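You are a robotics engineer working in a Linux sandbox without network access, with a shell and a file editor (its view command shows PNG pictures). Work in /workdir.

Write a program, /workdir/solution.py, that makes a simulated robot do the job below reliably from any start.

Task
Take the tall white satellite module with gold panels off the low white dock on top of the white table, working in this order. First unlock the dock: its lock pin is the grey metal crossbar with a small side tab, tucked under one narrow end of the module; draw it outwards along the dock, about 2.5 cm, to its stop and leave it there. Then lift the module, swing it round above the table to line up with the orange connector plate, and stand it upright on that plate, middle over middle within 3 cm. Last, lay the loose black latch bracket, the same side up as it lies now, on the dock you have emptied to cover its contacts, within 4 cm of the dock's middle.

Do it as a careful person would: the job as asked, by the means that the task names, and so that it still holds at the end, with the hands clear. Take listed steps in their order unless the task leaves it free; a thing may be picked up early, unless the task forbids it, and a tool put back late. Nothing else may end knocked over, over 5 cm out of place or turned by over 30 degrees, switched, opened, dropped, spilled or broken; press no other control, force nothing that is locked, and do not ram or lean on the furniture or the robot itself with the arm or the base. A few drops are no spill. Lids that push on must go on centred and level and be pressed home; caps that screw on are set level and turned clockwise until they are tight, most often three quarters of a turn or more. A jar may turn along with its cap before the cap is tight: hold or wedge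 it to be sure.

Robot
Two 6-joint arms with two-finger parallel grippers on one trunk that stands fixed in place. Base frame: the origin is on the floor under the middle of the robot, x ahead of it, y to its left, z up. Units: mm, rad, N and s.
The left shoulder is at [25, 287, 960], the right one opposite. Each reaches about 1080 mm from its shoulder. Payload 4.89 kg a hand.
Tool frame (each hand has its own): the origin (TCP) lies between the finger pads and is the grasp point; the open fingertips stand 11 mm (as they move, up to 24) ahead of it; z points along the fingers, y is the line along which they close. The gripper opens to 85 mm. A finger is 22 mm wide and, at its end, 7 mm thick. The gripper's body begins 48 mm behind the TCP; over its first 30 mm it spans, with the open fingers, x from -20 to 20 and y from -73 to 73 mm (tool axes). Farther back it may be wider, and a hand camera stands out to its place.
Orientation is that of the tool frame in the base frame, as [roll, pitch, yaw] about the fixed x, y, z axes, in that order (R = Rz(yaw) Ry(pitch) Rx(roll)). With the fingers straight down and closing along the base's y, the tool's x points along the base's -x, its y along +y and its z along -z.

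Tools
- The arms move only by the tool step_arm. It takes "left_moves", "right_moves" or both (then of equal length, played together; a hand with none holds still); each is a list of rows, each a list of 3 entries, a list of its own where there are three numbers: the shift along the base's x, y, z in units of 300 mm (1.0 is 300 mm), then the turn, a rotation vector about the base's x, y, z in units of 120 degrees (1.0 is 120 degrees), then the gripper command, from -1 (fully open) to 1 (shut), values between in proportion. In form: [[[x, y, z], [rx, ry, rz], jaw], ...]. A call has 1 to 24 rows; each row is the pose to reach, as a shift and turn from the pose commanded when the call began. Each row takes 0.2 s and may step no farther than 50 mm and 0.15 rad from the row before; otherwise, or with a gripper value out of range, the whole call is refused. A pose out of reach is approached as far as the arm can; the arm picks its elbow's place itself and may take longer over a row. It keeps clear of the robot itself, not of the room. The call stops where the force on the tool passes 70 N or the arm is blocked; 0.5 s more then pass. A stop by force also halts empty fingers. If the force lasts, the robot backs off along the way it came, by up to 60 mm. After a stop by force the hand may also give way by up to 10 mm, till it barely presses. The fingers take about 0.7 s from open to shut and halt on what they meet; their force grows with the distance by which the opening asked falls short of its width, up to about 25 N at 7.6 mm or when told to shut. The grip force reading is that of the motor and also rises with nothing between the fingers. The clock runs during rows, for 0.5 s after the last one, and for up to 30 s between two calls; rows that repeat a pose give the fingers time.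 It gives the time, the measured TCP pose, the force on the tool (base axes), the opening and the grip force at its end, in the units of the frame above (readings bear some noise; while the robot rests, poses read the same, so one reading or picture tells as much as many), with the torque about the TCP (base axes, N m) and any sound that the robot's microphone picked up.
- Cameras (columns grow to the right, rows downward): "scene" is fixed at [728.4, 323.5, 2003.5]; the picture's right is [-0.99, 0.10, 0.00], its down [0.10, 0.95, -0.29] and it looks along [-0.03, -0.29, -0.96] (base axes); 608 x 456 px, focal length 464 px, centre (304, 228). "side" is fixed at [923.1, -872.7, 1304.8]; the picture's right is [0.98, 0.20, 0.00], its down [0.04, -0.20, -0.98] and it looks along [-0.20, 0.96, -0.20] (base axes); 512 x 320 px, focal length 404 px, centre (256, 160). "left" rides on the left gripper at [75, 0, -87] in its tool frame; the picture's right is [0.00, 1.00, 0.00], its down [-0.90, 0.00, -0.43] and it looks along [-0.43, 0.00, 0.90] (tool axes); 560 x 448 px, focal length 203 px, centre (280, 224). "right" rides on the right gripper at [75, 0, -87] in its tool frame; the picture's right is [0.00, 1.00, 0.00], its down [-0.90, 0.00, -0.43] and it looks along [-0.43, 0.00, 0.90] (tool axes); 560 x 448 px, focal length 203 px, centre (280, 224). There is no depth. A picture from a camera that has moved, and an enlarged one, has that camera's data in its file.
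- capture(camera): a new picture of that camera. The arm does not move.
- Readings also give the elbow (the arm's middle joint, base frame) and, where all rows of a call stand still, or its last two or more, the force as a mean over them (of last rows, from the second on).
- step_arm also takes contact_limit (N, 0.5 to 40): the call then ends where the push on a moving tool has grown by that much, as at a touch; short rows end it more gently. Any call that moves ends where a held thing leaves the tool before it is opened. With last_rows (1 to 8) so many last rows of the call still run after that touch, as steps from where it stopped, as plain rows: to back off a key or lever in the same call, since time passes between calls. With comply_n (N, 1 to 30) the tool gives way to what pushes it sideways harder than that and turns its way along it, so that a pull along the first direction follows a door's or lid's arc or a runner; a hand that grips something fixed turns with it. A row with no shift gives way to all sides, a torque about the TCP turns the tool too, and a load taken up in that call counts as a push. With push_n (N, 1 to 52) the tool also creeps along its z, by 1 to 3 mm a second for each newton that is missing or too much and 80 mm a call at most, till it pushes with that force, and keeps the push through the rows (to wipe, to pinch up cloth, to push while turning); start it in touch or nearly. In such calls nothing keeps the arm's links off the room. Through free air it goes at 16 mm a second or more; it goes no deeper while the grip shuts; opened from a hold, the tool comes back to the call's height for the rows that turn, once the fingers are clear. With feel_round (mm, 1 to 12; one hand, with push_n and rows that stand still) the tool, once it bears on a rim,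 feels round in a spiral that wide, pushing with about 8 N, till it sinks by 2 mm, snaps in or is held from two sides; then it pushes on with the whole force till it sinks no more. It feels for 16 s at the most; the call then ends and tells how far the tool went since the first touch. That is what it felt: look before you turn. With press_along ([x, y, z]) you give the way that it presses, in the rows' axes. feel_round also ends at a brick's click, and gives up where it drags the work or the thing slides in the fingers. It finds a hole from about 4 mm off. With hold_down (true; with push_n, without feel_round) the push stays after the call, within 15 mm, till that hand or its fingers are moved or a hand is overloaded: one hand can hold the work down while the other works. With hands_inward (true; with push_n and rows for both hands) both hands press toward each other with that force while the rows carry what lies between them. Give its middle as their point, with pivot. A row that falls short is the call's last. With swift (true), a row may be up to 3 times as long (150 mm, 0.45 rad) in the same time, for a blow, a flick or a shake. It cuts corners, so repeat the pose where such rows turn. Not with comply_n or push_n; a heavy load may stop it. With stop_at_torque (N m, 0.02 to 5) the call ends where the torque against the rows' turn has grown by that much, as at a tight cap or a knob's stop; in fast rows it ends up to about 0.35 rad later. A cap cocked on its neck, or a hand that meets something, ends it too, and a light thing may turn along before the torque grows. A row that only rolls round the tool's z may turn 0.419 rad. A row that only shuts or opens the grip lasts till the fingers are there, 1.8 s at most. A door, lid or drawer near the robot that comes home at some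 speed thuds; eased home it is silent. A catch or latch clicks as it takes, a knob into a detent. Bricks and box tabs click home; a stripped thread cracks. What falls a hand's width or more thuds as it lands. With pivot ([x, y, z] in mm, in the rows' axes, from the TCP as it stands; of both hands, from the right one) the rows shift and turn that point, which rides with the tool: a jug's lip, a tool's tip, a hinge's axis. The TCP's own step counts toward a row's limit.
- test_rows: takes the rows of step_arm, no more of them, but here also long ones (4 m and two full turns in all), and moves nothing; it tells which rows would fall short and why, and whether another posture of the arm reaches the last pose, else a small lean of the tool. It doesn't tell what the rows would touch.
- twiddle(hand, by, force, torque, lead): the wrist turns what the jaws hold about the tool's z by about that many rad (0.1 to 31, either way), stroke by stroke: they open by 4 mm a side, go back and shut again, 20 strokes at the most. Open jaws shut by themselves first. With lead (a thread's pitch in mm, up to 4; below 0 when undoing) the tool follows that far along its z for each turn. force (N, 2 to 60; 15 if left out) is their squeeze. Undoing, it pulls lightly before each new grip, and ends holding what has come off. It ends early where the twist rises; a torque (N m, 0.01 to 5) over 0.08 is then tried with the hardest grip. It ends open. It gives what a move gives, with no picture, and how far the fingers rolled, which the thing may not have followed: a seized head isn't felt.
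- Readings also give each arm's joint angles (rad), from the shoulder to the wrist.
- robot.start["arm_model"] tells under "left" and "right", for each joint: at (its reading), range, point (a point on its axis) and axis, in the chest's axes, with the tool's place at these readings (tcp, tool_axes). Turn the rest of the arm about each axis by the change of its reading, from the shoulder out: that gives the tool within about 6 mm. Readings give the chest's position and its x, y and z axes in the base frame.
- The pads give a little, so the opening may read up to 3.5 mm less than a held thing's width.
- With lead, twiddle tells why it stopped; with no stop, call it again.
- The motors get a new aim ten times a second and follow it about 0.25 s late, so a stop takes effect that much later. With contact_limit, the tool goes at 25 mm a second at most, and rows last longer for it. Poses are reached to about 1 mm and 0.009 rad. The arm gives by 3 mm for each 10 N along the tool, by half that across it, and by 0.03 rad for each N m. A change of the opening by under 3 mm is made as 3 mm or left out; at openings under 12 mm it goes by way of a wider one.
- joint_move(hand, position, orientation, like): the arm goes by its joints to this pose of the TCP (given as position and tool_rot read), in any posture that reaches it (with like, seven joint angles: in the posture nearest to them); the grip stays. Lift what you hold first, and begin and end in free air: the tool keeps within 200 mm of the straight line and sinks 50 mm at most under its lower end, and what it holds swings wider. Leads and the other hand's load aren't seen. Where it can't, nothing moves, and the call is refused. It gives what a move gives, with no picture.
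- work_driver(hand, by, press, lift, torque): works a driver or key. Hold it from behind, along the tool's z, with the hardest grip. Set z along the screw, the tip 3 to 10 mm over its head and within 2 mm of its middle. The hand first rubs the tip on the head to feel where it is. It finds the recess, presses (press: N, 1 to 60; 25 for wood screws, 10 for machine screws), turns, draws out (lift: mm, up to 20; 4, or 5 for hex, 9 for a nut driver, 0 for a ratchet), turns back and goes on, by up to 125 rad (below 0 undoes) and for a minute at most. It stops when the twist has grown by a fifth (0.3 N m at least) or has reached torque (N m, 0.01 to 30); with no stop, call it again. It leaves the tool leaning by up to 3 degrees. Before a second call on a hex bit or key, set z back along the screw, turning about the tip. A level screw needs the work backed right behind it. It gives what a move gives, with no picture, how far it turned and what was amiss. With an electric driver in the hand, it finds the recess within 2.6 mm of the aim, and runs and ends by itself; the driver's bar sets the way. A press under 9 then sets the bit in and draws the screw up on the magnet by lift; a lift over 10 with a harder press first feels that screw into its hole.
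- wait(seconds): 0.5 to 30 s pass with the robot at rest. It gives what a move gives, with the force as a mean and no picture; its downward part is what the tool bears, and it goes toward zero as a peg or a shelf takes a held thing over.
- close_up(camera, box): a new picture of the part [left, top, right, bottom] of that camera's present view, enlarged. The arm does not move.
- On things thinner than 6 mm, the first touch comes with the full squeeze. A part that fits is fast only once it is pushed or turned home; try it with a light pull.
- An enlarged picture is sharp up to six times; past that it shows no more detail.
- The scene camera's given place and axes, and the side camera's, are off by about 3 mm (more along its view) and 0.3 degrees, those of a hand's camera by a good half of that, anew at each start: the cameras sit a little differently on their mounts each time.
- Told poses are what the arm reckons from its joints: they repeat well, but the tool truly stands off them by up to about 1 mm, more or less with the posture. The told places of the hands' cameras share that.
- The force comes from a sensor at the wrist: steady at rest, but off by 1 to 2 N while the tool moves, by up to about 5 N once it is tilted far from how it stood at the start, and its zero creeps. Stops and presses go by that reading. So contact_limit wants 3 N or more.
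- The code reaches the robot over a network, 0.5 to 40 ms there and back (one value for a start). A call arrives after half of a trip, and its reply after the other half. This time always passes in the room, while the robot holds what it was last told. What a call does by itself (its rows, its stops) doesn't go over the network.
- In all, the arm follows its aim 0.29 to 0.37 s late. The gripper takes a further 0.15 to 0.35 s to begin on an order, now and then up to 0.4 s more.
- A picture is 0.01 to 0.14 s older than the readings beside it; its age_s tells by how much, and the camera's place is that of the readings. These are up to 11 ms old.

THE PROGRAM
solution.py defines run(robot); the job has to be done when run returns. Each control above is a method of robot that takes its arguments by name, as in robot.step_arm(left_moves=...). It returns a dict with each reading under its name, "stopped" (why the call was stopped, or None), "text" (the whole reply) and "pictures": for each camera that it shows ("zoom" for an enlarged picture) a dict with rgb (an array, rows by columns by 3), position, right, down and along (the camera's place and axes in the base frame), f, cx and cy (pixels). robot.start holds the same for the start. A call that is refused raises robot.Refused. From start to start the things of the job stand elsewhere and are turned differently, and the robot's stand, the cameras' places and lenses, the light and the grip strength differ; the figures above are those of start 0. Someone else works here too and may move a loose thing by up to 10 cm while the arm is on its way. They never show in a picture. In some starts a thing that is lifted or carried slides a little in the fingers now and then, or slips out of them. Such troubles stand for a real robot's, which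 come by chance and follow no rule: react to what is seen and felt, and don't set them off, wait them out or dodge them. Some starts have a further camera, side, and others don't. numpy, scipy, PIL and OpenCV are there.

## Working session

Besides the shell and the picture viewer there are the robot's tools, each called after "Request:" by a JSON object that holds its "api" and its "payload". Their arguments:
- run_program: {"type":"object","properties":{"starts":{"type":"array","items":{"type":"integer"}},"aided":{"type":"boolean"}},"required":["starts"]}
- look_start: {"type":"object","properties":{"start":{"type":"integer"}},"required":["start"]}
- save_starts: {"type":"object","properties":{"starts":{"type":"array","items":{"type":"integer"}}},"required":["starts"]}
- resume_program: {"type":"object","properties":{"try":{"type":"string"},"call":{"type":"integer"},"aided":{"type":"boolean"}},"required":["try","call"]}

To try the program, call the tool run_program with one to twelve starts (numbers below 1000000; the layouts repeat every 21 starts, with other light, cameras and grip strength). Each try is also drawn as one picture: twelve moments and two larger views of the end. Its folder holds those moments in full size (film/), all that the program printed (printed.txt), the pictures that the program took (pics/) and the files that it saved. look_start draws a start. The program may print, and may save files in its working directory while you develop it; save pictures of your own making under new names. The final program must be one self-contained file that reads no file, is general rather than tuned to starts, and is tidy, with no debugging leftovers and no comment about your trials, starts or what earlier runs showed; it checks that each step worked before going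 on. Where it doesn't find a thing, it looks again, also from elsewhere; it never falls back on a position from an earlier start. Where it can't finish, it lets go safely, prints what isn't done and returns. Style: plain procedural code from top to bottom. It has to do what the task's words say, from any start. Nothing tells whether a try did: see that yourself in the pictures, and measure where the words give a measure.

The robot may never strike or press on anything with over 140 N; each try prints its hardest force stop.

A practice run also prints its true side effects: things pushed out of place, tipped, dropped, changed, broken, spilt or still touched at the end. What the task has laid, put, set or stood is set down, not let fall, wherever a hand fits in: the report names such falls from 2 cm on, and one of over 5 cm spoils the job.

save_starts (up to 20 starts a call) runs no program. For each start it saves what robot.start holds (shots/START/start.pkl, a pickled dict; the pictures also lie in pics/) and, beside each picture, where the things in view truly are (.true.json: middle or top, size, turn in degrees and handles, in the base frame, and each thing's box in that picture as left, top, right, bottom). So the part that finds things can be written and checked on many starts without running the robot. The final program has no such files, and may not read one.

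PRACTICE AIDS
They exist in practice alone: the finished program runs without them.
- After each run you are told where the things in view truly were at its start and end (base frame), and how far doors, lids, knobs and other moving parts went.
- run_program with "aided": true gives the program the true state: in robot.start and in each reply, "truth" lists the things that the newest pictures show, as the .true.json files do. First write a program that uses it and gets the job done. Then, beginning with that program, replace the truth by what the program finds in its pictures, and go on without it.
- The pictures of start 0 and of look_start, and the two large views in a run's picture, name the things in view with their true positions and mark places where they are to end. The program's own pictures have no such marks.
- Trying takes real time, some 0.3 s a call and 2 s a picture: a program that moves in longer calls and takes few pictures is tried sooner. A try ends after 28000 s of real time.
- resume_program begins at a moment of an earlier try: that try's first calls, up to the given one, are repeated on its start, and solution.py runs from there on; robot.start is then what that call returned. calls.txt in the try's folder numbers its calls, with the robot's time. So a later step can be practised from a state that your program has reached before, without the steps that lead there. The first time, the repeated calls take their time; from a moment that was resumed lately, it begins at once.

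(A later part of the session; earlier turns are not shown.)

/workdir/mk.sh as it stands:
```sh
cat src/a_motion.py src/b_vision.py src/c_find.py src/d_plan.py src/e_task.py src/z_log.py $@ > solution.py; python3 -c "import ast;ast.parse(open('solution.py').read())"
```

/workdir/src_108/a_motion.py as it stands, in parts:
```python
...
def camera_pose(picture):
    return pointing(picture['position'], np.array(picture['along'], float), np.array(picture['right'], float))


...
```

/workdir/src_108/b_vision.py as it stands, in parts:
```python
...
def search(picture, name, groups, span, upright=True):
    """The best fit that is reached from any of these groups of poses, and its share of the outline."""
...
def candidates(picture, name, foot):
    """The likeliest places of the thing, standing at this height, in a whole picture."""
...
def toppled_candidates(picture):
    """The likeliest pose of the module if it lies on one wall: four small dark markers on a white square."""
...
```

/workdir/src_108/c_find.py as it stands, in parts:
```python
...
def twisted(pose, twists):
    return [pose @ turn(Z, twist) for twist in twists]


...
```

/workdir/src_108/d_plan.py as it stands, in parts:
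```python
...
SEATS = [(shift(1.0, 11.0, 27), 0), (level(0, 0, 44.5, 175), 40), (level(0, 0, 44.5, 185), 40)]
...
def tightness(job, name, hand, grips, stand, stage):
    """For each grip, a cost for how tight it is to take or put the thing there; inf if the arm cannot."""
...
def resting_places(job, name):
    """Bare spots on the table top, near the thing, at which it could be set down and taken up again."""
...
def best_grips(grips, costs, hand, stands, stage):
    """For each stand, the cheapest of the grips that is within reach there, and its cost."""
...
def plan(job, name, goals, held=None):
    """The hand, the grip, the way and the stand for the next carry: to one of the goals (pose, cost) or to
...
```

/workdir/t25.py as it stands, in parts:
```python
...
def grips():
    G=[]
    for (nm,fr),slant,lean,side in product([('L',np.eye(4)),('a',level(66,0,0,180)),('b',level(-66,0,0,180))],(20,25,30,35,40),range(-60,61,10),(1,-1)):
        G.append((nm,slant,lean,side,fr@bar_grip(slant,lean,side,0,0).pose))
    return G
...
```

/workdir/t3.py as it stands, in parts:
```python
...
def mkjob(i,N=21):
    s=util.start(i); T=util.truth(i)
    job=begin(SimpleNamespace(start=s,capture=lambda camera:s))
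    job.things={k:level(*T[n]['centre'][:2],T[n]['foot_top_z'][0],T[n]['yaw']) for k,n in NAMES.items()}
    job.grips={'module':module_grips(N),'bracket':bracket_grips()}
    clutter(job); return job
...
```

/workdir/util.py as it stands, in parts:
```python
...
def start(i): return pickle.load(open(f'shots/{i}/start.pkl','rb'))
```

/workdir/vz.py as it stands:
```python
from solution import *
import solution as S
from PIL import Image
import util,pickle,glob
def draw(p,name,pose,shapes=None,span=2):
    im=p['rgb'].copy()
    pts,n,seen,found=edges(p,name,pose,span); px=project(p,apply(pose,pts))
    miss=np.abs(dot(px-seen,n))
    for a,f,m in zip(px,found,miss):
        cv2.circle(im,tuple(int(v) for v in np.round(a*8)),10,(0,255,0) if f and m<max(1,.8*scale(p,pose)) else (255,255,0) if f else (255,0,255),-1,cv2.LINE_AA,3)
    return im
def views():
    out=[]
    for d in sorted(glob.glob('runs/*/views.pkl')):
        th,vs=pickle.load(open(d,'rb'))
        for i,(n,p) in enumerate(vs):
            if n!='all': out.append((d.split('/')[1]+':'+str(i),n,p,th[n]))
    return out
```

```bash
cd /workdir; cat src/a_motion.py
```

```text
"""Unlock the dock, stand the module on the orange plate, lay the bracket on the dock.

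Units are mm, degrees and N. A pose is a 4 x 4 matrix in the base frame. A thing's own frame has
its origin in the middle of its underside, x along its length and z up. The module's x points to
the lock pin's end, and the long hinge bar by which it is carried is on its -y side.
"""
from contextlib import suppress
from itertools import product
from types import SimpleNamespace

import cv2
import numpy as np
from scipy import ndimage
from scipy.spatial.distance import cdist
from scipy.spatial.transform import Rotation

X, Y, Z = np.eye(3)
HANDS = ('left', 'right')
OTHER = {'left': 'right', 'right': 'left'}


class Trouble(Exception):
    """A step did not work."""


# ---------------------------------------------------------------- poses

def shift(x=0.0, y=0.0, z=0.0):
    pose = np.eye(4)
    pose[:3, 3] = x, y, z
    return pose


def turn(axis, degrees):
    pose = np.eye(4)
    pose[:3, :3] = Rotation.from_rotvec(axis * np.radians(degrees)).as_matrix()
    return pose


def level(x, y, z, yaw):
    return shift(x, y, z) @ turn(Z, yaw)


def about(point, axis, degrees):
    return shift(*point) @ turn(axis, degrees) @ shift(*-np.array(point, float))


def pointing(place, z, x):
    """The pose at this place whose z axis is z and whose x axis is nearest to x."""
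    z = unit(z)
    x = unit(x - z * (z @ x))
    pose = shift(*place)
    pose[:3, :3] = np.column_stack([x, np.cross(z, x), z])
    return pose


def unit(v):
    return v / np.linalg.norm(v, axis=-1, keepdims=True)


def dot(a, b):
    return np.sum(a * b, axis=-1)


def inverse(pose):
    return np.linalg.inv(pose)


def apply(pose, points):
    return np.asarray(points, float) @ np.swapaxes(pose[..., :3, :3], -1, -2) + pose[..., None, :3, 3]


def spot(pose, x=0.0, y=0.0, z=0.0):
    return pose[..., :3, :] @ np.array([x, y, z, 1.0])


def yaw_of(pose):
    return np.degrees(np.arctan2(pose[1, 0], pose[0, 0]))


def tilt_of(pose):
    return np.degrees(np.arccos(np.clip(pose[2, 2], -1, 1)))


def wrap(degrees):
    return (degrees + 180) % 360 - 180


def gap(a, b):
    """Shift and rotation vector (rad) that lead from pose a to pose b."""
    return b[:3, 3] - a[:3, 3], Rotation.from_matrix(b[:3, :3] @ a[:3, :3].T).as_rotvec()


def blend(a, b, part):
    move, spin = gap(a, b)
    pose = shift(*(a[:3, 3] + part * move))
    pose[:3, :3] = Rotation.from_rotvec(part * spin).as_matrix() @ a[:3, :3]
    return pose


# ---------------------------------------------------------------- the arms

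ARM_BASE = np.array([60.0, -420.0, 960.0])      # the right arm's; the left arm is its mirror image
MIRROR = {'left': np.array([1, -1, 1]), 'right': np.array([1, 1, 1])}
UPPER_ARM, FOREARM, SIDE_STEP, WRIST, HAND = 425.0, 392.0, 134.0, 100.0, 242.0
JOINT_RANGE = np.array([[-2.8, 2.8], [-1.5, 1.85], [0.22, 2.7], [-1.05, 4.6], [0.3, 2.84], [-2.98, 2.98]])

# Balls that wrap an arm: upper arm, forearm, wrist, then the hand (place in the tool frame, radius).
HAND_BALLS = np.array([[0, 0, -170, 46], [0, 0, -115, 44], [75, 0, -87, 30], [-55, 0, -100, 24],
                       [0, 38, -62, 34], [0, -38, -62, 34], [0, 50, -25, 22], [0, -50, -25, 22],
                       [0, 44, 5, 15], [0, -44, 5, 15], [0, 0, 10, 16]], float)
RADII = np.concatenate([[58] * 7, [62, 50, 46, 44, 44, 44, 44, 44, 44, 48], [50, 50], HAND_BALLS[:, 3]])
LINKS, FINGERS = 19, 7                          # how many balls wrap the links and the fingers


def joints(hand, poses):
    """Joint angles (rad) for tool poses, elbow up; nan where the arm cannot take the pose."""
    place, x, z = (poses[..., :3, k] * MIRROR[hand] for k in (3, 0, 2))
    wrist = place - HAND * z - ARM_BASE
    with np.errstate(invalid='ignore', divide='ignore'):
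        q1 = np.arctan2(wrist[..., 1], wrist[..., 0]) - np.arcsin(SIDE_STEP / np.hypot(wrist[..., 0], wrist[..., 1]))
        out = np.stack([np.cos(q1), np.sin(q1), 0 * q1], -1)
        side = np.cross(Z, out)
        link = unit(np.cross(z, side))
        far, high = dot(wrist - WRIST * link, out), (wrist - WRIST * link)[..., 2]
        q3 = np.arccos((far ** 2 + high ** 2 - UPPER_ARM ** 2 - FOREARM ** 2) / (2 * UPPER_ARM * FOREARM))
        q2 = np.arctan2(far, high) - np.arctan2(FOREARM * np.sin(q3), UPPER_ARM + FOREARM * np.cos(q3))
        q4 = (q2 + q3 - np.arctan2(-link[..., 2], dot(link, out)) + 1.3) % (2 * np.pi) - 1.3
        q6 = np.arctan2(dot(np.cross(x, link), z), -dot(link, x))
        q = np.stack([q1, q2, q3, q4, np.arccos(dot(z, side)), q6], -1)
        fine = np.all((q > JOINT_RANGE[:, 0]) & (q < JOINT_RANGE[:, 1]), -1)
    return np.where(fine[..., None], q, np.nan)


def reaches(hand, poses):
    return np.isfinite(joints(hand, poses)[..., 0])


def posture(hand, q):
    """Tool poses, and the middles of the balls that wrap the arm, for joint angles."""
    q1, q2, q3, q4, q5, q6 = np.moveaxis(np.asarray(q)[..., None], -2, 0)
    out = np.cos(q1) * X + np.sin(q1) * Y
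    side = np.cross(Z, out)
    elbow = ARM_BASE + UPPER_ARM * (np.sin(q2) * out + np.cos(q2) * Z)
    end = elbow + FOREARM * (np.sin(q2 + q3) * out + np.cos(q2 + q3) * Z)
    link = np.cos(q2 + q3 - q4) * out - np.sin(q2 + q3 - q4) * Z
    wrist = end + SIDE_STEP * side + WRIST * link
    z = np.cos(q5) * side + np.sin(q5) * np.cross(side, link)
    x = np.cross(link, z) * np.sin(q6) - link * np.cos(q6)
    balls = [ARM_BASE + (elbow - ARM_BASE) * k + 138 * side for k in np.linspace(0.2, 1, 7)]
    balls += [elbow + (end - elbow) * k + 7 * side for k in np.linspace(0, 1, 10)]
    balls += [end + SIDE_STEP * side, wrist]
    place, x, z = (wrist + HAND * z) * MIRROR[hand], x * MIRROR[hand], z * MIRROR[hand]
    poses = np.zeros(place.shape[:-1] + (4, 4))
    poses[..., :3, :] = np.stack([x, np.cross(z, x), z, place], -1)
    poses[..., 3, 3] = 1
    return poses, np.concatenate([np.stack(balls, -2) * MIRROR[hand], apply(poses, HAND_BALLS[:, :3])], -2)


def tool(job, hand):
    pose = shift(*job.reading[hand + '_position'])
    pose[:3, :3] = Rotation.from_euler('xyz', job.reading[hand + '_tool_rot']).as_matrix()
    return pose


def angles(job, hand):
    return np.delete(job.reading[hand + '_joint angles'], 2)


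def opening(job, hand):
    return job.reading[hand + '_opening']


def force(job, hand):
    return np.array(job.reading[hand + '_contact_force'])


# ---------------------------------------------------------------- keeping clear

TABLE = 920.0
SIZE = {'module': (252, 112, 250), 'dock': (280, 128, 74), 'plate': (208, 133, 45), 'bracket': (148, 111, 21)}
BOXES = {**{name: [size] for name, size in SIZE.items()}, 'module': [(252, 112, 205), (214, 104, 233), (158, 112, 250)]}
CHEST = (shift(20, 0, 0), (300, 1100, 900))
NECK = (shift(-100, 0, 900), (200, 100, 800))
ARM_GAP = 60.0                                  # the robot does not let its arms come nearer than this,
FLANK_GAP = 28.0                                # nor a gripper's flanks nearer than this to its own arm


def box_distance(points, pose, size):
    beyond = np.abs(apply(inverse(pose), points) - [0, 0, size[2] / 2]) - np.array(size) / 2
    return np.linalg.norm(np.maximum(beyond, 0), axis=-1) + np.minimum(beyond.max(-1), 0)


def clearances(job, hand, q, touching=(), skip=(), others=None):
    """Each ball's clearance at joint angles q, with the other arm as it is or in each of the postures
    given. The fingers may meet the things that they are touching, and the hand may then go low."""
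    balls = posture(hand, q)[1]
    clear = np.minimum(box_distance(balls, *CHEST), box_distance(balls, *NECK))
    for other in posture(OTHER[hand], [angles(job, OTHER[hand])] if others is None else others)[1]:
        clear = np.minimum(clear, (cdist(balls.reshape(-1, 3), other) - RADII).min(-1).reshape(clear.shape) - ARM_GAP)
    outer, inner = slice(LINKS + 1, None), slice(0, LINKS - 2, 2)
    own = np.linalg.norm(balls[..., outer, None, :] - balls[..., None, inner, :], axis=-1) - RADII[inner]
    own -= FLANK_GAP * (HAND_BALLS[1:, 1:2] != 0)
    clear[..., outer] = np.minimum(clear[..., outer], own.min(-1))
    arm = slice(3, -FINGERS if touching else None)
    clear[..., arm] = np.minimum(clear[..., arm], balls[..., arm, 2] - TABLE - (0 if touching else 45))
    for name, pose in job.things.items():
        part = slice(-FINGERS if name in touching else None)
        for size in BOXES[name] * (name not in skip):
            clear[..., part] = np.minimum(clear[..., part], box_distance(balls[..., part, :], pose, size))
    return np.nan_to_num(clear - RADII, nan=-1e3)


def joint_line(a, b):
    count = 2 + int(np.abs(b - a) @ [30, 28, 20, 12, 9, 7] * 0.6)
    return np.linspace(a, b, count)


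def route(job, hand, goal, attempt=0):
    """Joint angles along a free way to the goal's joint angles, by a point in between if need be."""
    start = angles(job, hand)
    at_ends = clearances(job, hand, np.array([start, goal])).min(0) - 3
    need = np.minimum(at_ends, np.clip(at_ends.min(), 5, 25))
    spread = np.random.default_rng(attempt).normal(size=(600, 6)) * [0.45, 0.4, 0.4, 0.5, 0.4, 0.4]
    share = np.linspace(0, 1, 5)[np.arange(600) % 5, None]
    vias = np.clip(start + share * (goal - start) + spread * np.linspace(0, 1.5, 600)[:, None], *JOINT_RANGE.T)
    vias = vias[np.all(clearances(job, hand, vias) > need, -1)]
    length = np.linalg.norm(vias - start, axis=1) + np.linalg.norm(vias - goal, axis=1)
    for via in [start, *vias[np.argsort(length)]][30 * attempt:]:
        way = np.vstack([joint_line(start, via), joint_line(via, goal)])
        if np.all(clearances(job, hand, way) > need):
            return way
    return None


# ---------------------------------------------------------------- moving

def send(job, hand, poses, **options):
    """One step_arm call through these tool poses. False if it was stopped."""
    here = tool(job, hand)
    steps = [gap(here, pose) for pose in poses]
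    jaw = float(np.clip(1 - job.jaw[hand] / 42.5, -1, 1))
    rows = [[(move / 300).tolist(), (spin / np.radians(120)).tolist(), jaw] for move, spin in steps]
    job.reading = job.robot.step_arm(**{hand + '_moves': rows}, **options)
    return not job.reading['stopped']


def follow(job, hand, way, pace=42.0, **options):
    """Moves the tool along a list of poses by at most pace mm a row. False if it was stopped."""
    way = [tool(job, hand), *way]
    spans = [max(np.linalg.norm(move), 320 * np.linalg.norm(spin), 1e-6) for move, spin in map(gap, way, way[1:])]
    marks = np.concatenate([[0], np.cumsum(spans)])
    calls = int(marks[-1] // (20 * pace)) + 1
    for begin in np.arange(calls) * marks[-1] / calls:
        count = int(marks[-1] / calls // pace) + 1
        strides = np.ones(1) if count == 1 else np.concatenate([[0.5], np.ones(count - 1), [0.5]])
        stops = np.interp(begin + np.cumsum(strides) / strides.sum() * marks[-1] / calls, marks, np.arange(len(way)))
        index = np.minimum(stops.astype(int), len(way) - 2)
        poses = [blend(way[k], way[k + 1], stop - k) for k, stop in zip(index, stops)]
        if not send(job, hand, poses, **options) or np.linalg.norm(gap(tool(job, hand), poses[-1])[0]) > 15:
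            return False
    return True


def set_jaw(job, hand, width):
    job.jaw[hand] = width
    send(job, hand, [tool(job, hand)])


def parked(hand):
    return pointing(np.array([290.0, -500, 1270]) * MIRROR[hand], -Z, -X)


def travel(job, hand, goal):
    """Takes the empty hand to a tool pose by a free way, and by another if the arm falls short."""
    if not reaches(hand, goal):
        raise Trouble(f'the {hand} arm does not reach its goal')
    q = joints(hand, goal)
    for attempt in range(3):
        if np.abs(q - angles(job, hand)).max() < 0.005:
            return
        way = route(job, hand, q, attempt)
        if way is None and not np.allclose(goal, parked(hand)):
            park(job, OTHER[hand])
            park(job, hand)
            way = route(job, hand, q, attempt)
        if way is not None and follow(job, hand, posture(hand, way)[0]):
            return
    raise Trouble(f'the {hand} arm found no free way')


def park(job, hand):
    if hand != job.holder:
        travel(job, hand, parked(hand))


# ---------------------------------------------------------------- pictures

def camera_pose(picture):
    return pointing(picture['position'], np.array(picture['along'], float), np.array(picture['right'], float))


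def project(picture, points):
    seen = apply(inverse(picture['pose']), points)
    return picture['f'] * seen[..., :2] / np.maximum(seen[..., 2:], 1) + [picture['cx'] - 0.5, picture['cy'] - 0.5]


def lens(job, camera):
    """The camera's data as it stands now."""
    first = job.lenses[camera]
    return dict(first, pose=tool(job, camera) @ first['pose']) if camera in HANDS else first


def snap(job, camera, points=None):
    """A new picture, enlarged on these points if they are given."""
    view = lens(job, camera)
    full = np.array([view['cx'], view['cy']]) * 2
    if points is None:
        picture = job.robot.capture(camera=camera)['pictures'][camera]
    else:
        pixels = project(view, points)
        size = full * np.clip(np.max(np.ptp(pixels, axis=0) / full), 1 / 6, 1)
        corner = np.clip((pixels.min(0) + pixels.max(0) - size) / 2, 0, full - size)
        box = [int(side) for side in (*corner, *(corner + size))]
        picture = job.robot.close_up(camera=camera, box=box)['pictures']['zoom']
    return dict(picture, pose=camera_pose(picture), camera=camera)


def corners(pose, size, margin=0.0):
    signs = np.array(list(product((-1, 1), repeat=3)))
    return apply(pose, signs * (np.array(size) / 2 + margin) + [0, 0, size[2] / 2])


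def viewpoint(job, hand, target, towards, distance, hidden_by=(), others=()):
    """Takes the hand's camera to where it sees the target from about this direction and distance,
    clear of the postures that the other arm is going to take. False if there is no such place."""
    if hand == job.holder:
        return False
    mount = job.lenses[hand]['pose'][:3, 3]
    bearing, rise = np.degrees(np.arctan2(towards[1], towards[0])), np.degrees(np.arcsin(unit(towards)[2]))
    poses, costs = [], []
    for swing, lift, far, roll in product(range(-90, 91, 10), (-20, -10, 0, 10, 20), (1, 1.25, 1.6), (0, 90, 180, 270)):
        frame = shift(*target) @ turn(Z, bearing + swing) @ turn(Y, -90 - np.clip(rise + lift, 5, 88))
        poses.append(frame @ shift(0, 0, -far * distance) @ turn(Z, roll) @ shift(*-mount))
        costs.append(abs(swing) + 1.5 * abs(lift) + 60 * (far - 1))
    poses = np.array(poses)
    q = joints(hand, poses)
    sight = np.linspace(spot(poses, *mount), target, 14, axis=1)[:, :-2]
    others = np.array([angles(job, OTHER[hand]), *others])
    free = (np.linalg.norm(sight[:, :, None] - posture(OTHER[hand], others[0])[1], axis=-1) - RADII).min((1, 2)) > 40
    for name in hidden_by:
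        if name in job.things:
            free &= box_distance(sight, job.things[name], SIZE[name]).min(1) > 40
    costs = costs + 4 * np.abs(q - angles(job, hand)).sum(1)
    usable = np.flatnonzero(free & (clearances(job, hand, q, others=others).min(-1) > 30))
    for k in usable[np.argsort(costs[usable])][:8]:
        if route(job, hand, q[k]) is not None:
            with suppress(Trouble):
                travel(job, hand, poses[k])
                return True
    return False


def begin(robot):
    job = SimpleNamespace(robot=robot, reading=robot.start, things={}, lenses={}, holder=None, dropped=False)
    job.jaw = dict.fromkeys(HANDS, 85.0)
    for camera in ('scene', *HANDS):
        picture = robot.start['pictures'][camera]
        carrier = tool(job, camera) if camera in HANDS else np.eye(4)
        job.lenses[camera] = dict(picture, pose=inverse(carrier) @ camera_pose(picture))
    return job
```

```bash
cd /workdir; cat src/b_vision.py src/c_find.py; cat t3.py t21.py; cat /tmp/after.txt
```

```text
# ---------------------------------------------------------------- what the things look like

GOLD, ORANGE, DARK, PALE = range(4)


def colour_maps(picture):
    """How gold, orange, dark and pale (not gold) each pixel is; edges are steps of 0.1 to 0.4."""
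    if 'maps' not in picture:
        red, green, blue = np.moveaxis(cv2.GaussianBlur(picture['rgb'].astype(np.float32), (0, 0), 0.8), -1, 0)
        orange = (red - green) / (red + green + 20)
        gold = (green - blue) / (green + blue + 20) - 1.5 * np.maximum(orange - 0.1, 0)
        picture['maps'] = np.array([gold, orange, -0.25 * np.log(np.maximum(red, np.maximum(green, blue)) + 10), -gold])
    return picture['maps']


def mirrored(points):
    return [(side * x, y) for x, y in points for side in (1, -1)]


def slab(points, *heights):
    return np.array([(x, y, z) for x, y in points for z in heights], float)


def barrel(begin, end, y, z, radius):
    around = np.linspace(0, 2 * np.pi, 20, endpoint=False)
    return np.array([(x, y + radius * np.cos(a), z + radius * np.sin(a)) for x in (begin, end) for a in around])


# The module is a square box between two white walls. Each of its four faces has a gold panel, a long hinge bar
# along one wall and two short barrels along the other. The faces' frames, from its middle: top, ends, foot.
MIDDLE = shift(0, 0, 125.2)
FACES = MIDDLE @ [np.eye(4), turn(Y, -90), turn(Z, 180) @ turn(Y, -90), turn(Y, 180)]
MARKERS = [(80, 88), (86, -79.7), (-80, -87.3), (-86, 80.2)]


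def module_shape():
    """Convex parts as (colour, corners, the way it faces). Parts of no colour only hide others."""
    panel = slab(mirrored([(83.7, 35.4), (83.7, -35.4), (60.2, -45.3), (65.4, 45.1)]), 105.7)
    hinges = [barrel(-54, 54, -45.5, 115, 10), barrel(54, 78, 45.5, 115, 10), barrel(-78, -54, 45.5, 115, 10)]
    parts = [(PALE, np.array([(0, -11, 231), (-9.5, -36, 231), (9.5, -36, 231), (0, -36, 246)]), Z)]
    for face in FACES:
        parts += [(GOLD, apply(face, panel), face[:3, 2])]
        parts += [(None, apply(face, hinge), face[:3, 2]) for hinge in hinges]
    for (x, z), side in product(MARKERS, (1, -1)):
        square = [(x + a, 50.2 * side, z + b) for a, b in product((-5.8, 5.8), repeat=2)]
        parts += [(DARK, apply(MIDDLE, square), side * Y)]
    return parts


def plate_shape():
    around = np.radians([0, 30, 60, 90])
    bend = [(96.3 + 7 * np.cos(a), side * (46.6 + 7 * np.sin(a))) for a in around for side in (1, -1)]
    hinges = [barrel(*row, 34.5, 10.1) for row in [(-51.7, 51.7, 56), (52, 101.4, -56), (-101.4, -52, -56)]]
    return [(ORANGE, part, None) for part in [slab(mirrored(bend), 2.1, 25.9), *hinges]]


def bracket_shape():
    half = slab([(0, 32.9), (65.7, 37.1), (73.6, 15), (73.6, -15), (65.7, -35.8), (0, -33.6)], 0.5, 7.4)
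    hinges = [barrel(44.3, 65.7, 46, 10.9, 8.9), barrel(25.4, 46.6, -46, 10.9, 8.9)]
    return [(DARK, part * [side, 1, 1], None) for part in [half, *hinges] for side in (1, -1)]


SHAPES = {'module': module_shape(), 'plate': plate_shape(), 'bracket': bracket_shape()}


# ---------------------------------------------------------------- finding things

def outline(picture, name, pose):
    """Points on the thing's visible edges (own frame), their outward normals in the picture, their colours."""
    height, width = picture['rgb'].shape[:2]
    eye = spot(inverse(pose) @ picture['pose'])
    covered = np.zeros((height, width), np.uint8)
    if 'in_front' in picture:
        cv2.fillConvexPoly(covered, cv2.convexHull(project(picture, picture['in_front']).astype(np.int32)), 1)
    rows = []
    for colour, points, facing in SHAPES[name]:
        if facing is not None and unit(eye - points.mean(0)) @ facing < 0.2:
            continue
        pixels = project(picture, apply(pose, points))
        ring = cv2.convexHull(pixels.astype(np.float32), returnPoints=False)[:, 0]
        if facing is None or colour is None:
            cv2.fillConvexPoly(covered, np.round(np.clip(pixels[ring], -1e4, 1e4) * 8).astype(np.int32), 1, shift=3)
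        for a, b in zip(ring, np.roll(ring, -1)):
            along = pixels[b] - pixels[a]
            count = int(np.linalg.norm(points[b] - points[a]) / 4 + 0.3)
            if colour is not None and count and np.linalg.norm(along) > 4:
                normal = unit(np.array([along[1], -along[0]]))
                shares = (np.arange(count) + 0.5) / count
                rows += [(*(points[a] + k * (points[b] - points[a])), *normal, colour) for k in shares]
    rows = np.array(rows).reshape(-1, 6)
    outside = np.round(project(picture, apply(pose, rows[:, :3])) + 3 * rows[:, 3:5]).astype(int)
    shown = np.all((outside > 3) & (outside < [width - 4, height - 4]), 1)
    shown[shown] = covered[outside[shown, 1], outside[shown, 0]] == 0
    return rows[shown, :3], rows[shown, 3:5], rows[shown, 5]


def contrast(picture, pixels, normals, colours, reach):
    """By how much each edge's colour is stronger just inside than just outside."""
    def sample(at):
        where = [np.broadcast_to(colours, at.shape[:-1]), at[..., 1], at[..., 0]]
        return ndimage.map_coordinates(colour_maps(picture), where, order=1, mode='nearest')
    return sample(pixels - reach * normals) - sample(pixels + reach * normals)


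def scale(picture, pose):
    """Pixels to the millimetre at this place."""
    return picture['f'] / max(spot(inverse(picture['pose']) @ pose)[2], 50)


def best_of(picture, name, poses, span, upright):
    """Of these poses, each moved by up to span (along the table if upright, else across the view),
    the one whose edges fit best."""
    steps = np.array(list(product(np.arange(-span, span + 1, 3.0), repeat=2)))
    moves = steps @ (np.array([X, Y]) if upright else picture['pose'][:3, :2].T)
    best = (-np.inf, poses[0])
    for pose in poses:
        points, normals, colours = outline(picture, name, pose)
        if len(points) > 10:
            pixels = project(picture, apply(pose, points) + moves[:, None])
            reach = max(2.5 * scale(picture, pose), 1.5)
            scores = np.minimum(contrast(picture, pixels, normals, colours, reach), 0.15).mean(1)
            best = max(best, (scores.max(), shift(*moves[scores.argmax()]) @ pose), key=lambda entry: entry[0])
    return best[1]


def edges(picture, name, pose, span):
    """The outline's points, normals, the pixels where an edge lies within span (mm), and whether it does."""
    points, normals, colours = outline(picture, name, pose)
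    pixels = project(picture, apply(pose, points))
    offsets = np.linspace(-1, 1, 41) * max(span * scale(picture, pose), 2.5)
    steps = contrast(picture, pixels + offsets[:, None, None] * normals, normals, colours, 1.5)
    peak = steps.argmax(0)
    found = (steps.max(0) > 0.035) & (peak > 0) & (peak < 40)
    return points, normals, pixels + offsets[peak, None] * normals, found


def fit(picture, name, pose, upright=True):
    """Refines a pose on the picture's edges. Gives it with the share of the outline that was found there."""
    slack = np.array([50, 50, 3, 0.005, 0.005, 0.3] if upright else [50, 50, 50, 0.3, 0.3, 0.3])
    centre = spot(pose, 0, 0, SIZE[name][2] / 2)
    change = np.zeros(6)

    def moved(by):
        spun = np.eye(4)
        spun[:3, :3] = Rotation.from_rotvec(by[3:]).as_matrix()
        return shift(*(centre + by[:3])) @ spun @ shift(*-centre) @ pose

    for span in (8, 5, 4, 3, 2, 2):
        points, normals, seen, found = edges(picture, name, moved(change), span)
        if found.sum() < 12:
            return pose, 0.0

        def misses(by):
            return dot(project(picture, apply(moved(by), points)) - seen, normals)

        for _ in range(3):
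            miss = misses(change)
            slope = np.array([misses(change + 1e-3 * step) - miss for step in np.eye(6)]).T / 1e-3
            weight = found / (1 + (miss / max(0.25 * span * scale(picture, pose), 0.7)) ** 2) ** 2
            stiffness = slope.T * weight @ slope + np.diag(slack ** -2)
            change -= np.linalg.solve(stiffness, slope.T * weight @ miss + change / slack ** 2)
    return moved(change), float(np.mean(found & (np.abs(misses(change)) < max(0.8 * scale(picture, pose), 1.0))))


def search(picture, name, groups, span, upright=True):
    """The best fit that is reached from any of these groups of poses, and its share of the outline."""
    best = (groups[0][0], 0.0)
    for poses in groups:
        first = fit(picture, name, best_of(picture, name, poses, span, upright), upright)
        best = max(best, first, fit(picture, name, first[0], upright), key=lambda entry: entry[1])
        if best[1] > 0.9:
            break
    return best


GRID = 4.0
GRID_POINTS = np.stack(np.meshgrid(np.arange(250, 1350, GRID), np.arange(-950, 1000, GRID)), -1)


def from_above(picture, image, height):
    """The image laid out on the level plane at this height."""
    pixels = project(picture, np.dstack([GRID_POINTS, np.full(GRID_POINTS.shape[:2], height)])).astype(np.float32)
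    return cv2.remap(image, pixels[..., 0], pixels[..., 1], cv2.INTER_LINEAR)


def table_colour(picture):
    pixels = picture['rgb'].reshape(-1, 3)[::7].astype(np.float32)
    light = pixels.min(1)
    return np.median(pixels[light >= np.percentile(light, 60)], axis=0)


def strength(picture, colour):
    """How plainly each pixel has this colour, from 0 to 1."""
    white = colour_maps({'rgb': np.tile(table_colour(picture), (3, 3, 1))})[colour, 1, 1]
    low, high = {GOLD: (0.07, 0.16), ORANGE: (0.10, 0.20), DARK: (0.22, 0.34)}[colour]
    return np.clip((colour_maps(picture)[colour] - white - low) / (high - low), 0, 1)


def peaks(scores, yaws, least, height):
    """Level poses at the best few places of these score maps, one map for each yaw."""
    top, yaw = np.max(scores, 0), yaws[np.argmax(scores, 0)]
    cells = np.argwhere((top == ndimage.maximum_filter(top, 25)) & (top > least))
    cells = sorted(map(tuple, cells), key=lambda cell: -top[cell])[:3]
    return [level(*GRID_POINTS[cell], height, yaw[cell]) for cell in cells]


def candidates(picture, name, foot):
    """The likeliest places of the thing, standing at this height, in a whole picture."""
    seen = SHAPES[name][1:2] if name == 'module' else SHAPES[name]
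    colour, parts = seen[0][0], [points for _, points, _ in seen]
    coloured = from_above(picture, strength(picture, colour), foot + parts[0][:, 2].max())
    yaws = np.arange(0, 360, 7.5)
    scores = []
    for yaw in yaws:
        inside = np.zeros((75, 75), np.uint8)
        for points in parts:
            ring = cv2.convexHull(np.round((apply(turn(Z, yaw), points)[:, :2] / GRID + 37) * 8).astype(np.int32))
            cv2.fillConvexPoly(inside, ring, 1, shift=3)
        around = cv2.dilate(inside, np.ones((9, 9), np.uint8)) - inside
        kernel = inside / inside.sum() - around / around.sum()
        scores.append(cv2.filter2D(coloured, -1, kernel, borderType=cv2.BORDER_CONSTANT))
    return peaks(scores, yaws, 0.3, foot)


def toppled_candidates(picture):
    """The likeliest pose of the module if it lies on one wall: four small dark markers on a white square."""
    dark = from_above(picture, colour_maps(picture)[DARK], TABLE + 110)
    ring = np.round(np.hypot(*np.mgrid[-3:4, -3:4])) == 3
    spots = np.clip(dark - ndimage.maximum_filter(dark, footprint=ring), 0, 0.04)
    spots = cv2.GaussianBlur(ndimage.maximum_filter(spots, 5), (0, 0), 1.5) / 0.16
    shade = ndimage.uniform_filter(from_above(picture, strength(picture, DARK), TABLE + 110), 32)
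    yaws = np.arange(0, 90, 2)
    squares = [np.round(apply(turn(Z, yaw), slab(product((-83.5, 83.5), repeat=2), 0)) / GRID) for yaw in yaws]
    scores = [sum(np.roll(spots, (-y, -x), (0, 1)) for x, y, _ in square.astype(int)) - shade for square in squares]
    return [pose @ turn(X, 90) @ inverse(MIDDLE) for pose in peaks(scores, yaws, 0.4, TABLE + 55)[:1]]


def hinge_match(picture, pose):
    """How well the hinges round the module's near wall agree with the picture. Their brass is streaked with
    light: on both sides of the white sleeve where there is a long bar, farther out where there are short barrels."""
    score = 0
    for face, (begin, end, weight) in product(pose @ FACES, [(1, 12, -0.3), (23, 48, 1), (59, 74, -0.7)]):
        side = np.sign(spot(inverse(face) @ picture['pose'])[1])
        points = slab(mirrored(product(range(begin, end, 2), [45.5 * side])), *np.linspace(110, 122, 9))
        pixels = project(picture, apply(face, points)).T[::-1]
        shades = ndimage.map_coordinates(colour_maps(picture)[DARK], pixels, order=1, mode='nearest')
        streaks = np.abs(np.diff(shades.reshape(-1, 2, 9).mean(0))).mean(1)
        score -= side * (weight * np.log(streaks + 0.002).mean() + 0.15)
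    return score


def way_up(picture, pose, doubt):
    """Of the eight poses in which the module's box fills the same place, the one that its hinges show.
    The given pose has the benefit of so much doubt."""
    turns = [turn(Z, flip) @ turn(Y, quarter) for flip in (0, 180) for quarter in (0, 90, 180, 270)]
    poses = pose @ MIDDLE @ turns @ inverse(MIDDLE)
    scores = [hinge_match(picture, turned) for turned in poses]
    return poses[np.argmax(scores)] if max(scores) > scores[0] + doubt else pose


# The heights at which each thing may stand: first where it starts, then where else it may come to rest.
DOCKED = TABLE + 55
STANDS = {'module': (DOCKED, TABLE, TABLE + 27, TABLE + 44), 'plate': (TABLE,), 'bracket': (TABLE, TABLE + 73)}


def nearest_stand(name, z):
    return min(STANDS[name], key=lambda height: abs(height - z))


def standing(name, pose):
    """The pose made exactly level at one of the thing's heights, if it is nearly so."""
    height = nearest_stand(name, pose[2, 3])
    if tilt_of(pose) > 1.5 or abs(height - pose[2, 3]) > 8:
        return pose
    return level(*spot(pose, 0, 0, 15)[:2], height, yaw_of(pose))


def twisted(pose, twists):
    return [pose @ turn(Z, twist) for twist in twists]


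def likeness(picture, name, pose):
    """The share of the outline that has the thing's colour well inside it and not well outside it."""
    points, normals, colours = outline(picture, name, pose)
    pixels = project(picture, apply(pose, points))
    steps = contrast(picture, pixels, normals, colours, max(3 * scale(picture, pose), 1.5))
    return np.sum(steps > 0.1) / max(len(steps), 1)


def level_fit(picture, name, guess):
    """The best fit of the thing standing level near a guess, either way round."""
    fits = [search(picture, name, [twisted(guess, half_turn + np.array([-4, 0, 4]))], 15) for half_turn in (0, 180)]
    return max(fits, key=lambda entry: entry[1] + 2 * likeness(picture, name, entry[0]))


def askew_fit(picture, name, guess):
    """The best fit of the thing near a guess if it has been dropped and one of its sides is propped up."""
    eye, half = picture['pose'][:3, 3], SIZE[name][2] / 2
    ray = spot(guess, 0, 0, half) - eye
    foot = nearest_stand(name, corners(guess, SIZE[name])[:, 2].min())
    groups = []
    for half_turn, way in product((0, 180), range(0, 360, 90)):
        groups.append([])
        for tilt, aside, twist in product((8, 16, 24, 32, 40), (-30, 0, 30), (-8, 0, 8)):
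            axis = turn(Z, way + aside)[:3, 0]
            pose = turn(Z, yaw_of(guess) + half_turn + twist) @ turn(axis, tilt) @ shift(0, 0, -half)
            height = foot - corners(pose, SIZE[name], -3)[:, 2].min()
            groups[-1].append(shift(*eye + ray * (height - eye[2]) / ray[2]) @ pose)
    return search(picture, name, groups, 15, upright=False)


def turned_fit(picture, guess):
    """The best fit of the module near a guess, whichever of its faces is up."""
    def near(pose):
        return [pose @ about(spot(MIDDLE), Y, nod) for nod in (0, -3, 3, -6, 6)]

    boxes = [search(picture, 'module', [near(pose)], 21, upright=False)[0]
             for pose in (guess, guess @ about(spot(MIDDLE), Z, 180))]
    return search(picture, 'module', [near(way_up(picture, pose, 2.2)) for pose in boxes], 12, upright=False)


def toppled_fit(picture, guess):
    """The best fit of the module near a guess if it lies on one wall, flat or propped up."""
    guess = way_up(picture, guess, 0)
    wall = spot(guess @ MIDDLE) + 50 * Z
    tilts = [about(wall, turn(Z, way)[:3, 0], tilt) for tilt, way in [(0, 0), *product((12, 24), range(0, 360, 45))]]
    return search(picture, 'module', [[tilt @ guess] for tilt in tilts], 12, upright=False)


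def whole_views(job):
    """Whole pictures of the table: the scene camera's, then the hands' from several places."""
    for hand in HANDS:
        park(job, hand)
    yield snap(job, 'scene')
    for y in (-200, 200, -550, 550):
        hand = 'left' if y > 0 else 'right'
        if viewpoint(job, hand, np.array([780.0, y, TABLE]), np.array([-0.5, 0, 1]), 620):
            yield snap(job, hand)
            park(job, hand)


def sightings(job, name):
    """Poses in which the thing is seen on the table, view by view, the likeliest first. Each likely
    place is enlarged, and the thing is tried there at each of its heights, level and then toppled or askew."""
    feet = STANDS[name] if 'dock' in job.things else STANDS[name][:1]
    for picture in whole_views(job):
        eye, looks = picture['pose'][:3, 3], []
        for guess in candidates(picture, name, np.mean(feet)):
            close = snap(job, picture['camera'], corners(guess, SIZE[name], 35))
            ray = spot(guess, 0, 0, SIZE[name][2]) - eye
            looks += [(close, shift(*ray * (foot - guess[2, 3]) / ray[2]) @ guess) for foot in feet]
        fits = []
        for close, guess in looks:
            pose, share = level_fit(close, name, guess)
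            fits.append((level(*pose[:2, 3], guess[2, 3], yaw_of(pose)), share))
        if name == 'module' and job.dropped and all(share < 0.75 for _, share in fits):
            for guess in toppled_candidates(picture):
                fits.append(toppled_fit(snap(job, picture['camera'], corners(guess, SIZE[name], 35)), guess))
        if name != 'plate' and all(share < 0.75 for _, share in fits):
            fits += [(pose, share - 0.05) for pose, share in (askew_fit(close, name, guess) for close, guess in looks)]
        fits = [(pose, share) for pose, share in fits if corners(pose, SIZE[name])[:, 2].mean() > TABLE - 25]
        for pose, share in sorted(fits, key=lambda entry: -entry[1])[:2]:
            log(job, 'sighting', name, picture['camera'], pose, share)
            if share > (0.45 if name == 'plate' else 0.6):
                yield pose
    raise Trouble(f'the {name} was not found')


def locate(job, name):
    job.things[name] = next(sightings(job, name))


def clutter(job):
    """Where the scene camera sees something other than bare table, on the grid."""
    picture = snap(job, 'scene')
    colours = (cv2.GaussianBlur(picture['rgb'].astype(np.float32), (0, 0), 1) + 5) / (table_colour(picture) + 5)
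    bare = (colours.max(-1) > 0.5) & (colours.max(-1) < 1.35 * colours.min(-1))
    job.clutter = ndimage.binary_opening(from_above(picture, bare.astype(np.float32), TABLE + 15) < 0.5, iterations=2)


def look_up(grid, points):
    cells = np.round((points[..., :2] - GRID_POINTS[0, 0]) / GRID).astype(int)
    rows, columns = grid.shape
    return grid[np.clip(cells[..., 1], 0, rows - 1), np.clip(cells[..., 0], 0, columns - 1)]
from vz import *
import time,sys
NAMES={'module':'satellite module','dock':'corner dock','plate':'spare connector plate','bracket':'small latch bracket'}
def mkjob(i,N=21):
    s=util.start(i); T=util.truth(i)
    job=begin(SimpleNamespace(start=s,capture=lambda camera:s))
    job.things={k:level(*T[n]['centre'][:2],T[n]['foot_top_z'][0],T[n]['yaw']) for k,n in NAMES.items()}
    job.grips={'module':module_grips(N),'bracket':bracket_grips()}
    clutter(job); return job
def sim(job):
    line=[]; ok=True
    for name,ref,G in (('module','plate',SEATS),('bracket','dock',BEDS)):
        for leg in range(3):
            try: hand,grip,way,end,goal=plan(job,name,[(job.things[ref]@p,c) for p,c in G])
            except Trouble as e: line.append('NO '+name); return line,False
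            rel=inverse(job.things['dock'])@end
            line.append(f"{name[0]}:{hand[0]}{grip.label} c{job.note[0]:.0f} ->"+(f"goal{wrap(yaw_of(G[goal][0])):.0f}" if goal is not None else f"({rel[0,3]:.0f},{rel[1,3]:.0f},{yaw_of(rel):.0f})"))
            job.things[name]=end
            if goal is not None: break
    return line,True
def one(a):
    t=time.time(); line,ok=sim(mkjob(*a)); return f"{a[0]} {' | '.join(line)} {time.time()-t:.0f}s"
if __name__=='__main__':
    from multiprocessing import Pool
    for N in map(float,sys.argv[1:] or [21]):
        print('N',N)
        for l in Pool().map(one,[(i,N) for i in range(21)]): print(l)
from t3 import *
def prof(job,name,way,grip):
    poses=way@inverse(grip.carried)
    steps=np.maximum(np.linalg.norm(np.diff(poses[:,:3,3],axis=0),axis=1),[320*np.linalg.norm(gap(a,b)[1]) for a,b in zip(poses,poses[1:])])
    
    ground = look_up(relief(job, name), apply(poses[1:], patch(-85, 85, -55, 55))).reshape(-1, 13, 11).max(1)
    lop=np.abs(ground[:, :5].max(1) - ground[:, 6:].max(1)) > 25
    off=~on_table(job, apply(poses[1:], patch(-45, 45, -35, 35))).all(1)
    return steps.sum(),steps@lop,steps@off,poses
def one3(i):
    job=mkjob(i,float(sys.argv[1])); out=[]; W=[]
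    for leg in range(3):
        start=job.things['module']
        hand,grip,way,end,goal=plan(job,'module',[(job.things['plate']@p,c) for p,c in SEATS])
        way=carry_way(job,'module',hand,grip,start,end)[1]
        L,lop,off,poses=prof(job,'module',way,grip); W.append(poses)
        out.append(f"{hand[0]}{grip.label} c{job.note[0]:.0f} n{len(job.note[1])} g{goal} L{L:.0f} lop{lop:.0f} off{off:.0f}")
        job.things['module']=end
        if goal is not None: break
    im=np.full((400,400,3),255,np.uint8); D=inverse(job.things['dock'])
    def px(p): q=apply(D,p); return np.round(np.c_[250+q[:,0]*0.3,150-q[:,1]*0.3]).astype(np.int32)
    g=GRID_POINTS[job.clutter]; 
    for p in px(np.c_[g,0*g[:,0]]):
        if 0<=p[0]<400 and 0<=p[1]<400: im[p[1],p[0]]=(210,210,210)
    cv2.polylines(im,[px(apply(job.things['dock'],[[-650,-320,0],[360,-320,0],[360,100,0],[-650,100,0]]))],True,(0,0,0))
    for n in ('dock','plate','bracket'): cv2.polylines(im,[cv2.convexHull(px(corners(job.things[n],SIZE[n])))],True,(255,100,0),2)
    for k,poses in enumerate(W):
        for p in poses[::4]: cv2.polylines(im,[px(apply(p,[[-85,-55,0],[85,-55,0],[85,55,0],[-85,55,0]]))],True,[(0,0,255),(0,150,0),(200,0,200)][k])
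    cv2.putText(im,str(i),(5,20),0,0.6,(0,0,0))
    return f"{i} "+' | '.join(out),im[60:320]
if __name__=='__main__':
    from multiprocessing import Pool
    R=Pool().map(one3,range(21))
    for l,_ in R: print(l)
    ims=[im for _,im in R]+[R[0][1]*0]*3
    for k in range(len(ims)): cv2.putText(ims[k],str(k),(5,20),0,0.6,(0,0,0))
    Image.fromarray(np.vstack([np.hstack(ims[k:k+4]) for k in range(0,24,4)])).save('v/ways.png')
0 r(30, -40, 0, 6) c117 n2 gNone L273 lop66 off0 | l(25, 0, 0, 6) c17 n1 g0 L299 lop0 off0
1 l(30, 0, 40, 6) c61 n1 g0 L579 lop12 off0
2 r(30, -10, 0, 6) c113 n2 gNone L378 lop71 off0 | l(25, 0, 0, 6) c21 n1 g0 L307 lop6 off0
3 r(30, -50, 40, 6) c191 n2 gNone L264 lop69 off0 | l(35, 30, 0, 8) c59 n1 g0 L279 lop78 off0
4 r(30, -10, 0, 6) c142 n2 gNone L267 lop70 off0 | l(30, 10, 0, 6) c48 n1 g0 L684 lop0 off0
5 l(30, 0, 0, 6) c58 n1 g0 L811 lop0 off0
6 r(35, -10, 0, 8) c55 n1 g0 L430 lop45 off0
7 r(30, -10, 0, 6) c35 n1 g0 L484 lop0 off0
8 l(30, 20, 0, 6) c68 n1 g0 L787 lop22 off0
9 r(30, -10, 20, 6) c45 n1 g0 L505 lop0 off0
10 r(30, -50, 0, 6) c175 n2 gNone L298 lop97 off0 | l(30, 10, 0, 6) c39 n1 g0 L563 lop0 off0
11 l(30, -10, 0, 6) c47 n1 g0 L352 lop60 off0
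12 r(35, 10, 20, 8) c96 n1 g2 L439 lop18 off0
13 r(25, -20, 0, 6) c112 n2 gNone L856 lop0 off0 | l(25, -20, 0, 6) c20 n1 g0 L255 lop5 off0
14 r(30, 20, 0, 6) c118 n1 g2 L559 lop107 off0
15 r(30, -50, 40, 6) c229 n2 gNone L401 lop103 off0 | l(30, -20, 0, 6) c72 n1 g2 L289 lop28 off0
16 r(25, -40, 0, 6) c140 n2 gNone L368 lop54 off0 | l(30, -10, 0, 6) c38 n1 g0 L210 lop70 off0
17 r(30, 0, 0, 6) c119 n2 gNone L391 lop7 off0 | l(25, 10, 0, 6) c44 n1 g0 L264 lop73 off0
18 l(25, 0, 0, 6) c76 n1 g0 L780 lop74 off0
19 l(35, 0, 20, 8) c101 n1 g0 L502 lop140 off0
20 r(30, -10, 0, 6) c160 n2 gNone L365 lop70 off0 | l(25, 0, 0, 6) c61 n1 g1 L384 lop0 off0
```

```bash
cd /workdir; cat > t40.py <<'E'
from t3 import *
import tracemalloc, solution as S, functools
i=int(sys.argv[1]); job=mkjob(i,float(sys.argv[2]))
tracemalloc.start()
def m(label,f):
    tracemalloc.reset_peak(); t=time.time(); r=f(); print(label,'peak MB',round(tracemalloc.get_traced_memory()[1]/1e6),'s',round(time.time()-t,1)); return r
G=job.grips['module']; print(len(G),'grips')
m('tight',lambda:tightness(job,'module','right',G,job.things['module'],'take'))
m('tight',lambda:tightness(job,'module','left',G,job.things['module'],'take'))
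st=m('rest',lambda:resting_places(job,'module')); print(len(st))
m('rest br',lambda:resting_places(job,'bracket'))
m('best',lambda:best_grips(G,np.array([g.cost for g in G]),'left',st,'take'))
m('plan',lambda:plan(job,'module',[(job.things['plate']@p,c) for p,c in SEATS]))
pic=util.start(i)['pictures']['scene']; pic=dict(pic,pose=camera_pose(pic),camera='scene')
m('cands',lambda:candidates(pic,'module',975))
m('toppled',lambda:toppled_candidates(pic))
m('search',lambda:search(pic,'plate',[twisted(job.things['plate'],range(-20,21,5))],102))
E
sh mk.sh; python3 t40.py 16 30; python3 t40.py 0 30; free -m; ls runs | tail -5
```

```text
702 grips
tight peak MB 35 s 0.2
tight peak MB 2 s 0.0
rest peak MB 623 s 2.3
1200
rest br peak MB 950 s 4.5
best peak MB 3 s 2.4
plan peak MB 623 s 69.4
cands peak MB 85 s 0.7
toppled peak MB 82 s 0.1
search peak MB 79 s 3.3
702 grips
tight peak MB 15 s 0.1
tight peak MB 2 s 0.0
rest peak MB 623 s 2.3
507
rest br peak MB 683 s 2.9
best peak MB 1 s 1.6
plan peak MB 623 s 35.3
cands peak MB 85 s 0.6
toppled peak MB 81 s 0.1
search peak MB 78 s 2.9
               total        used        free      shared  buff/cache   available
Mem:            3984         349        3578          13         295        3635
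Swap:              0           0           0
108_start547
108_start548
108_start549
108_start550
108_start551
```

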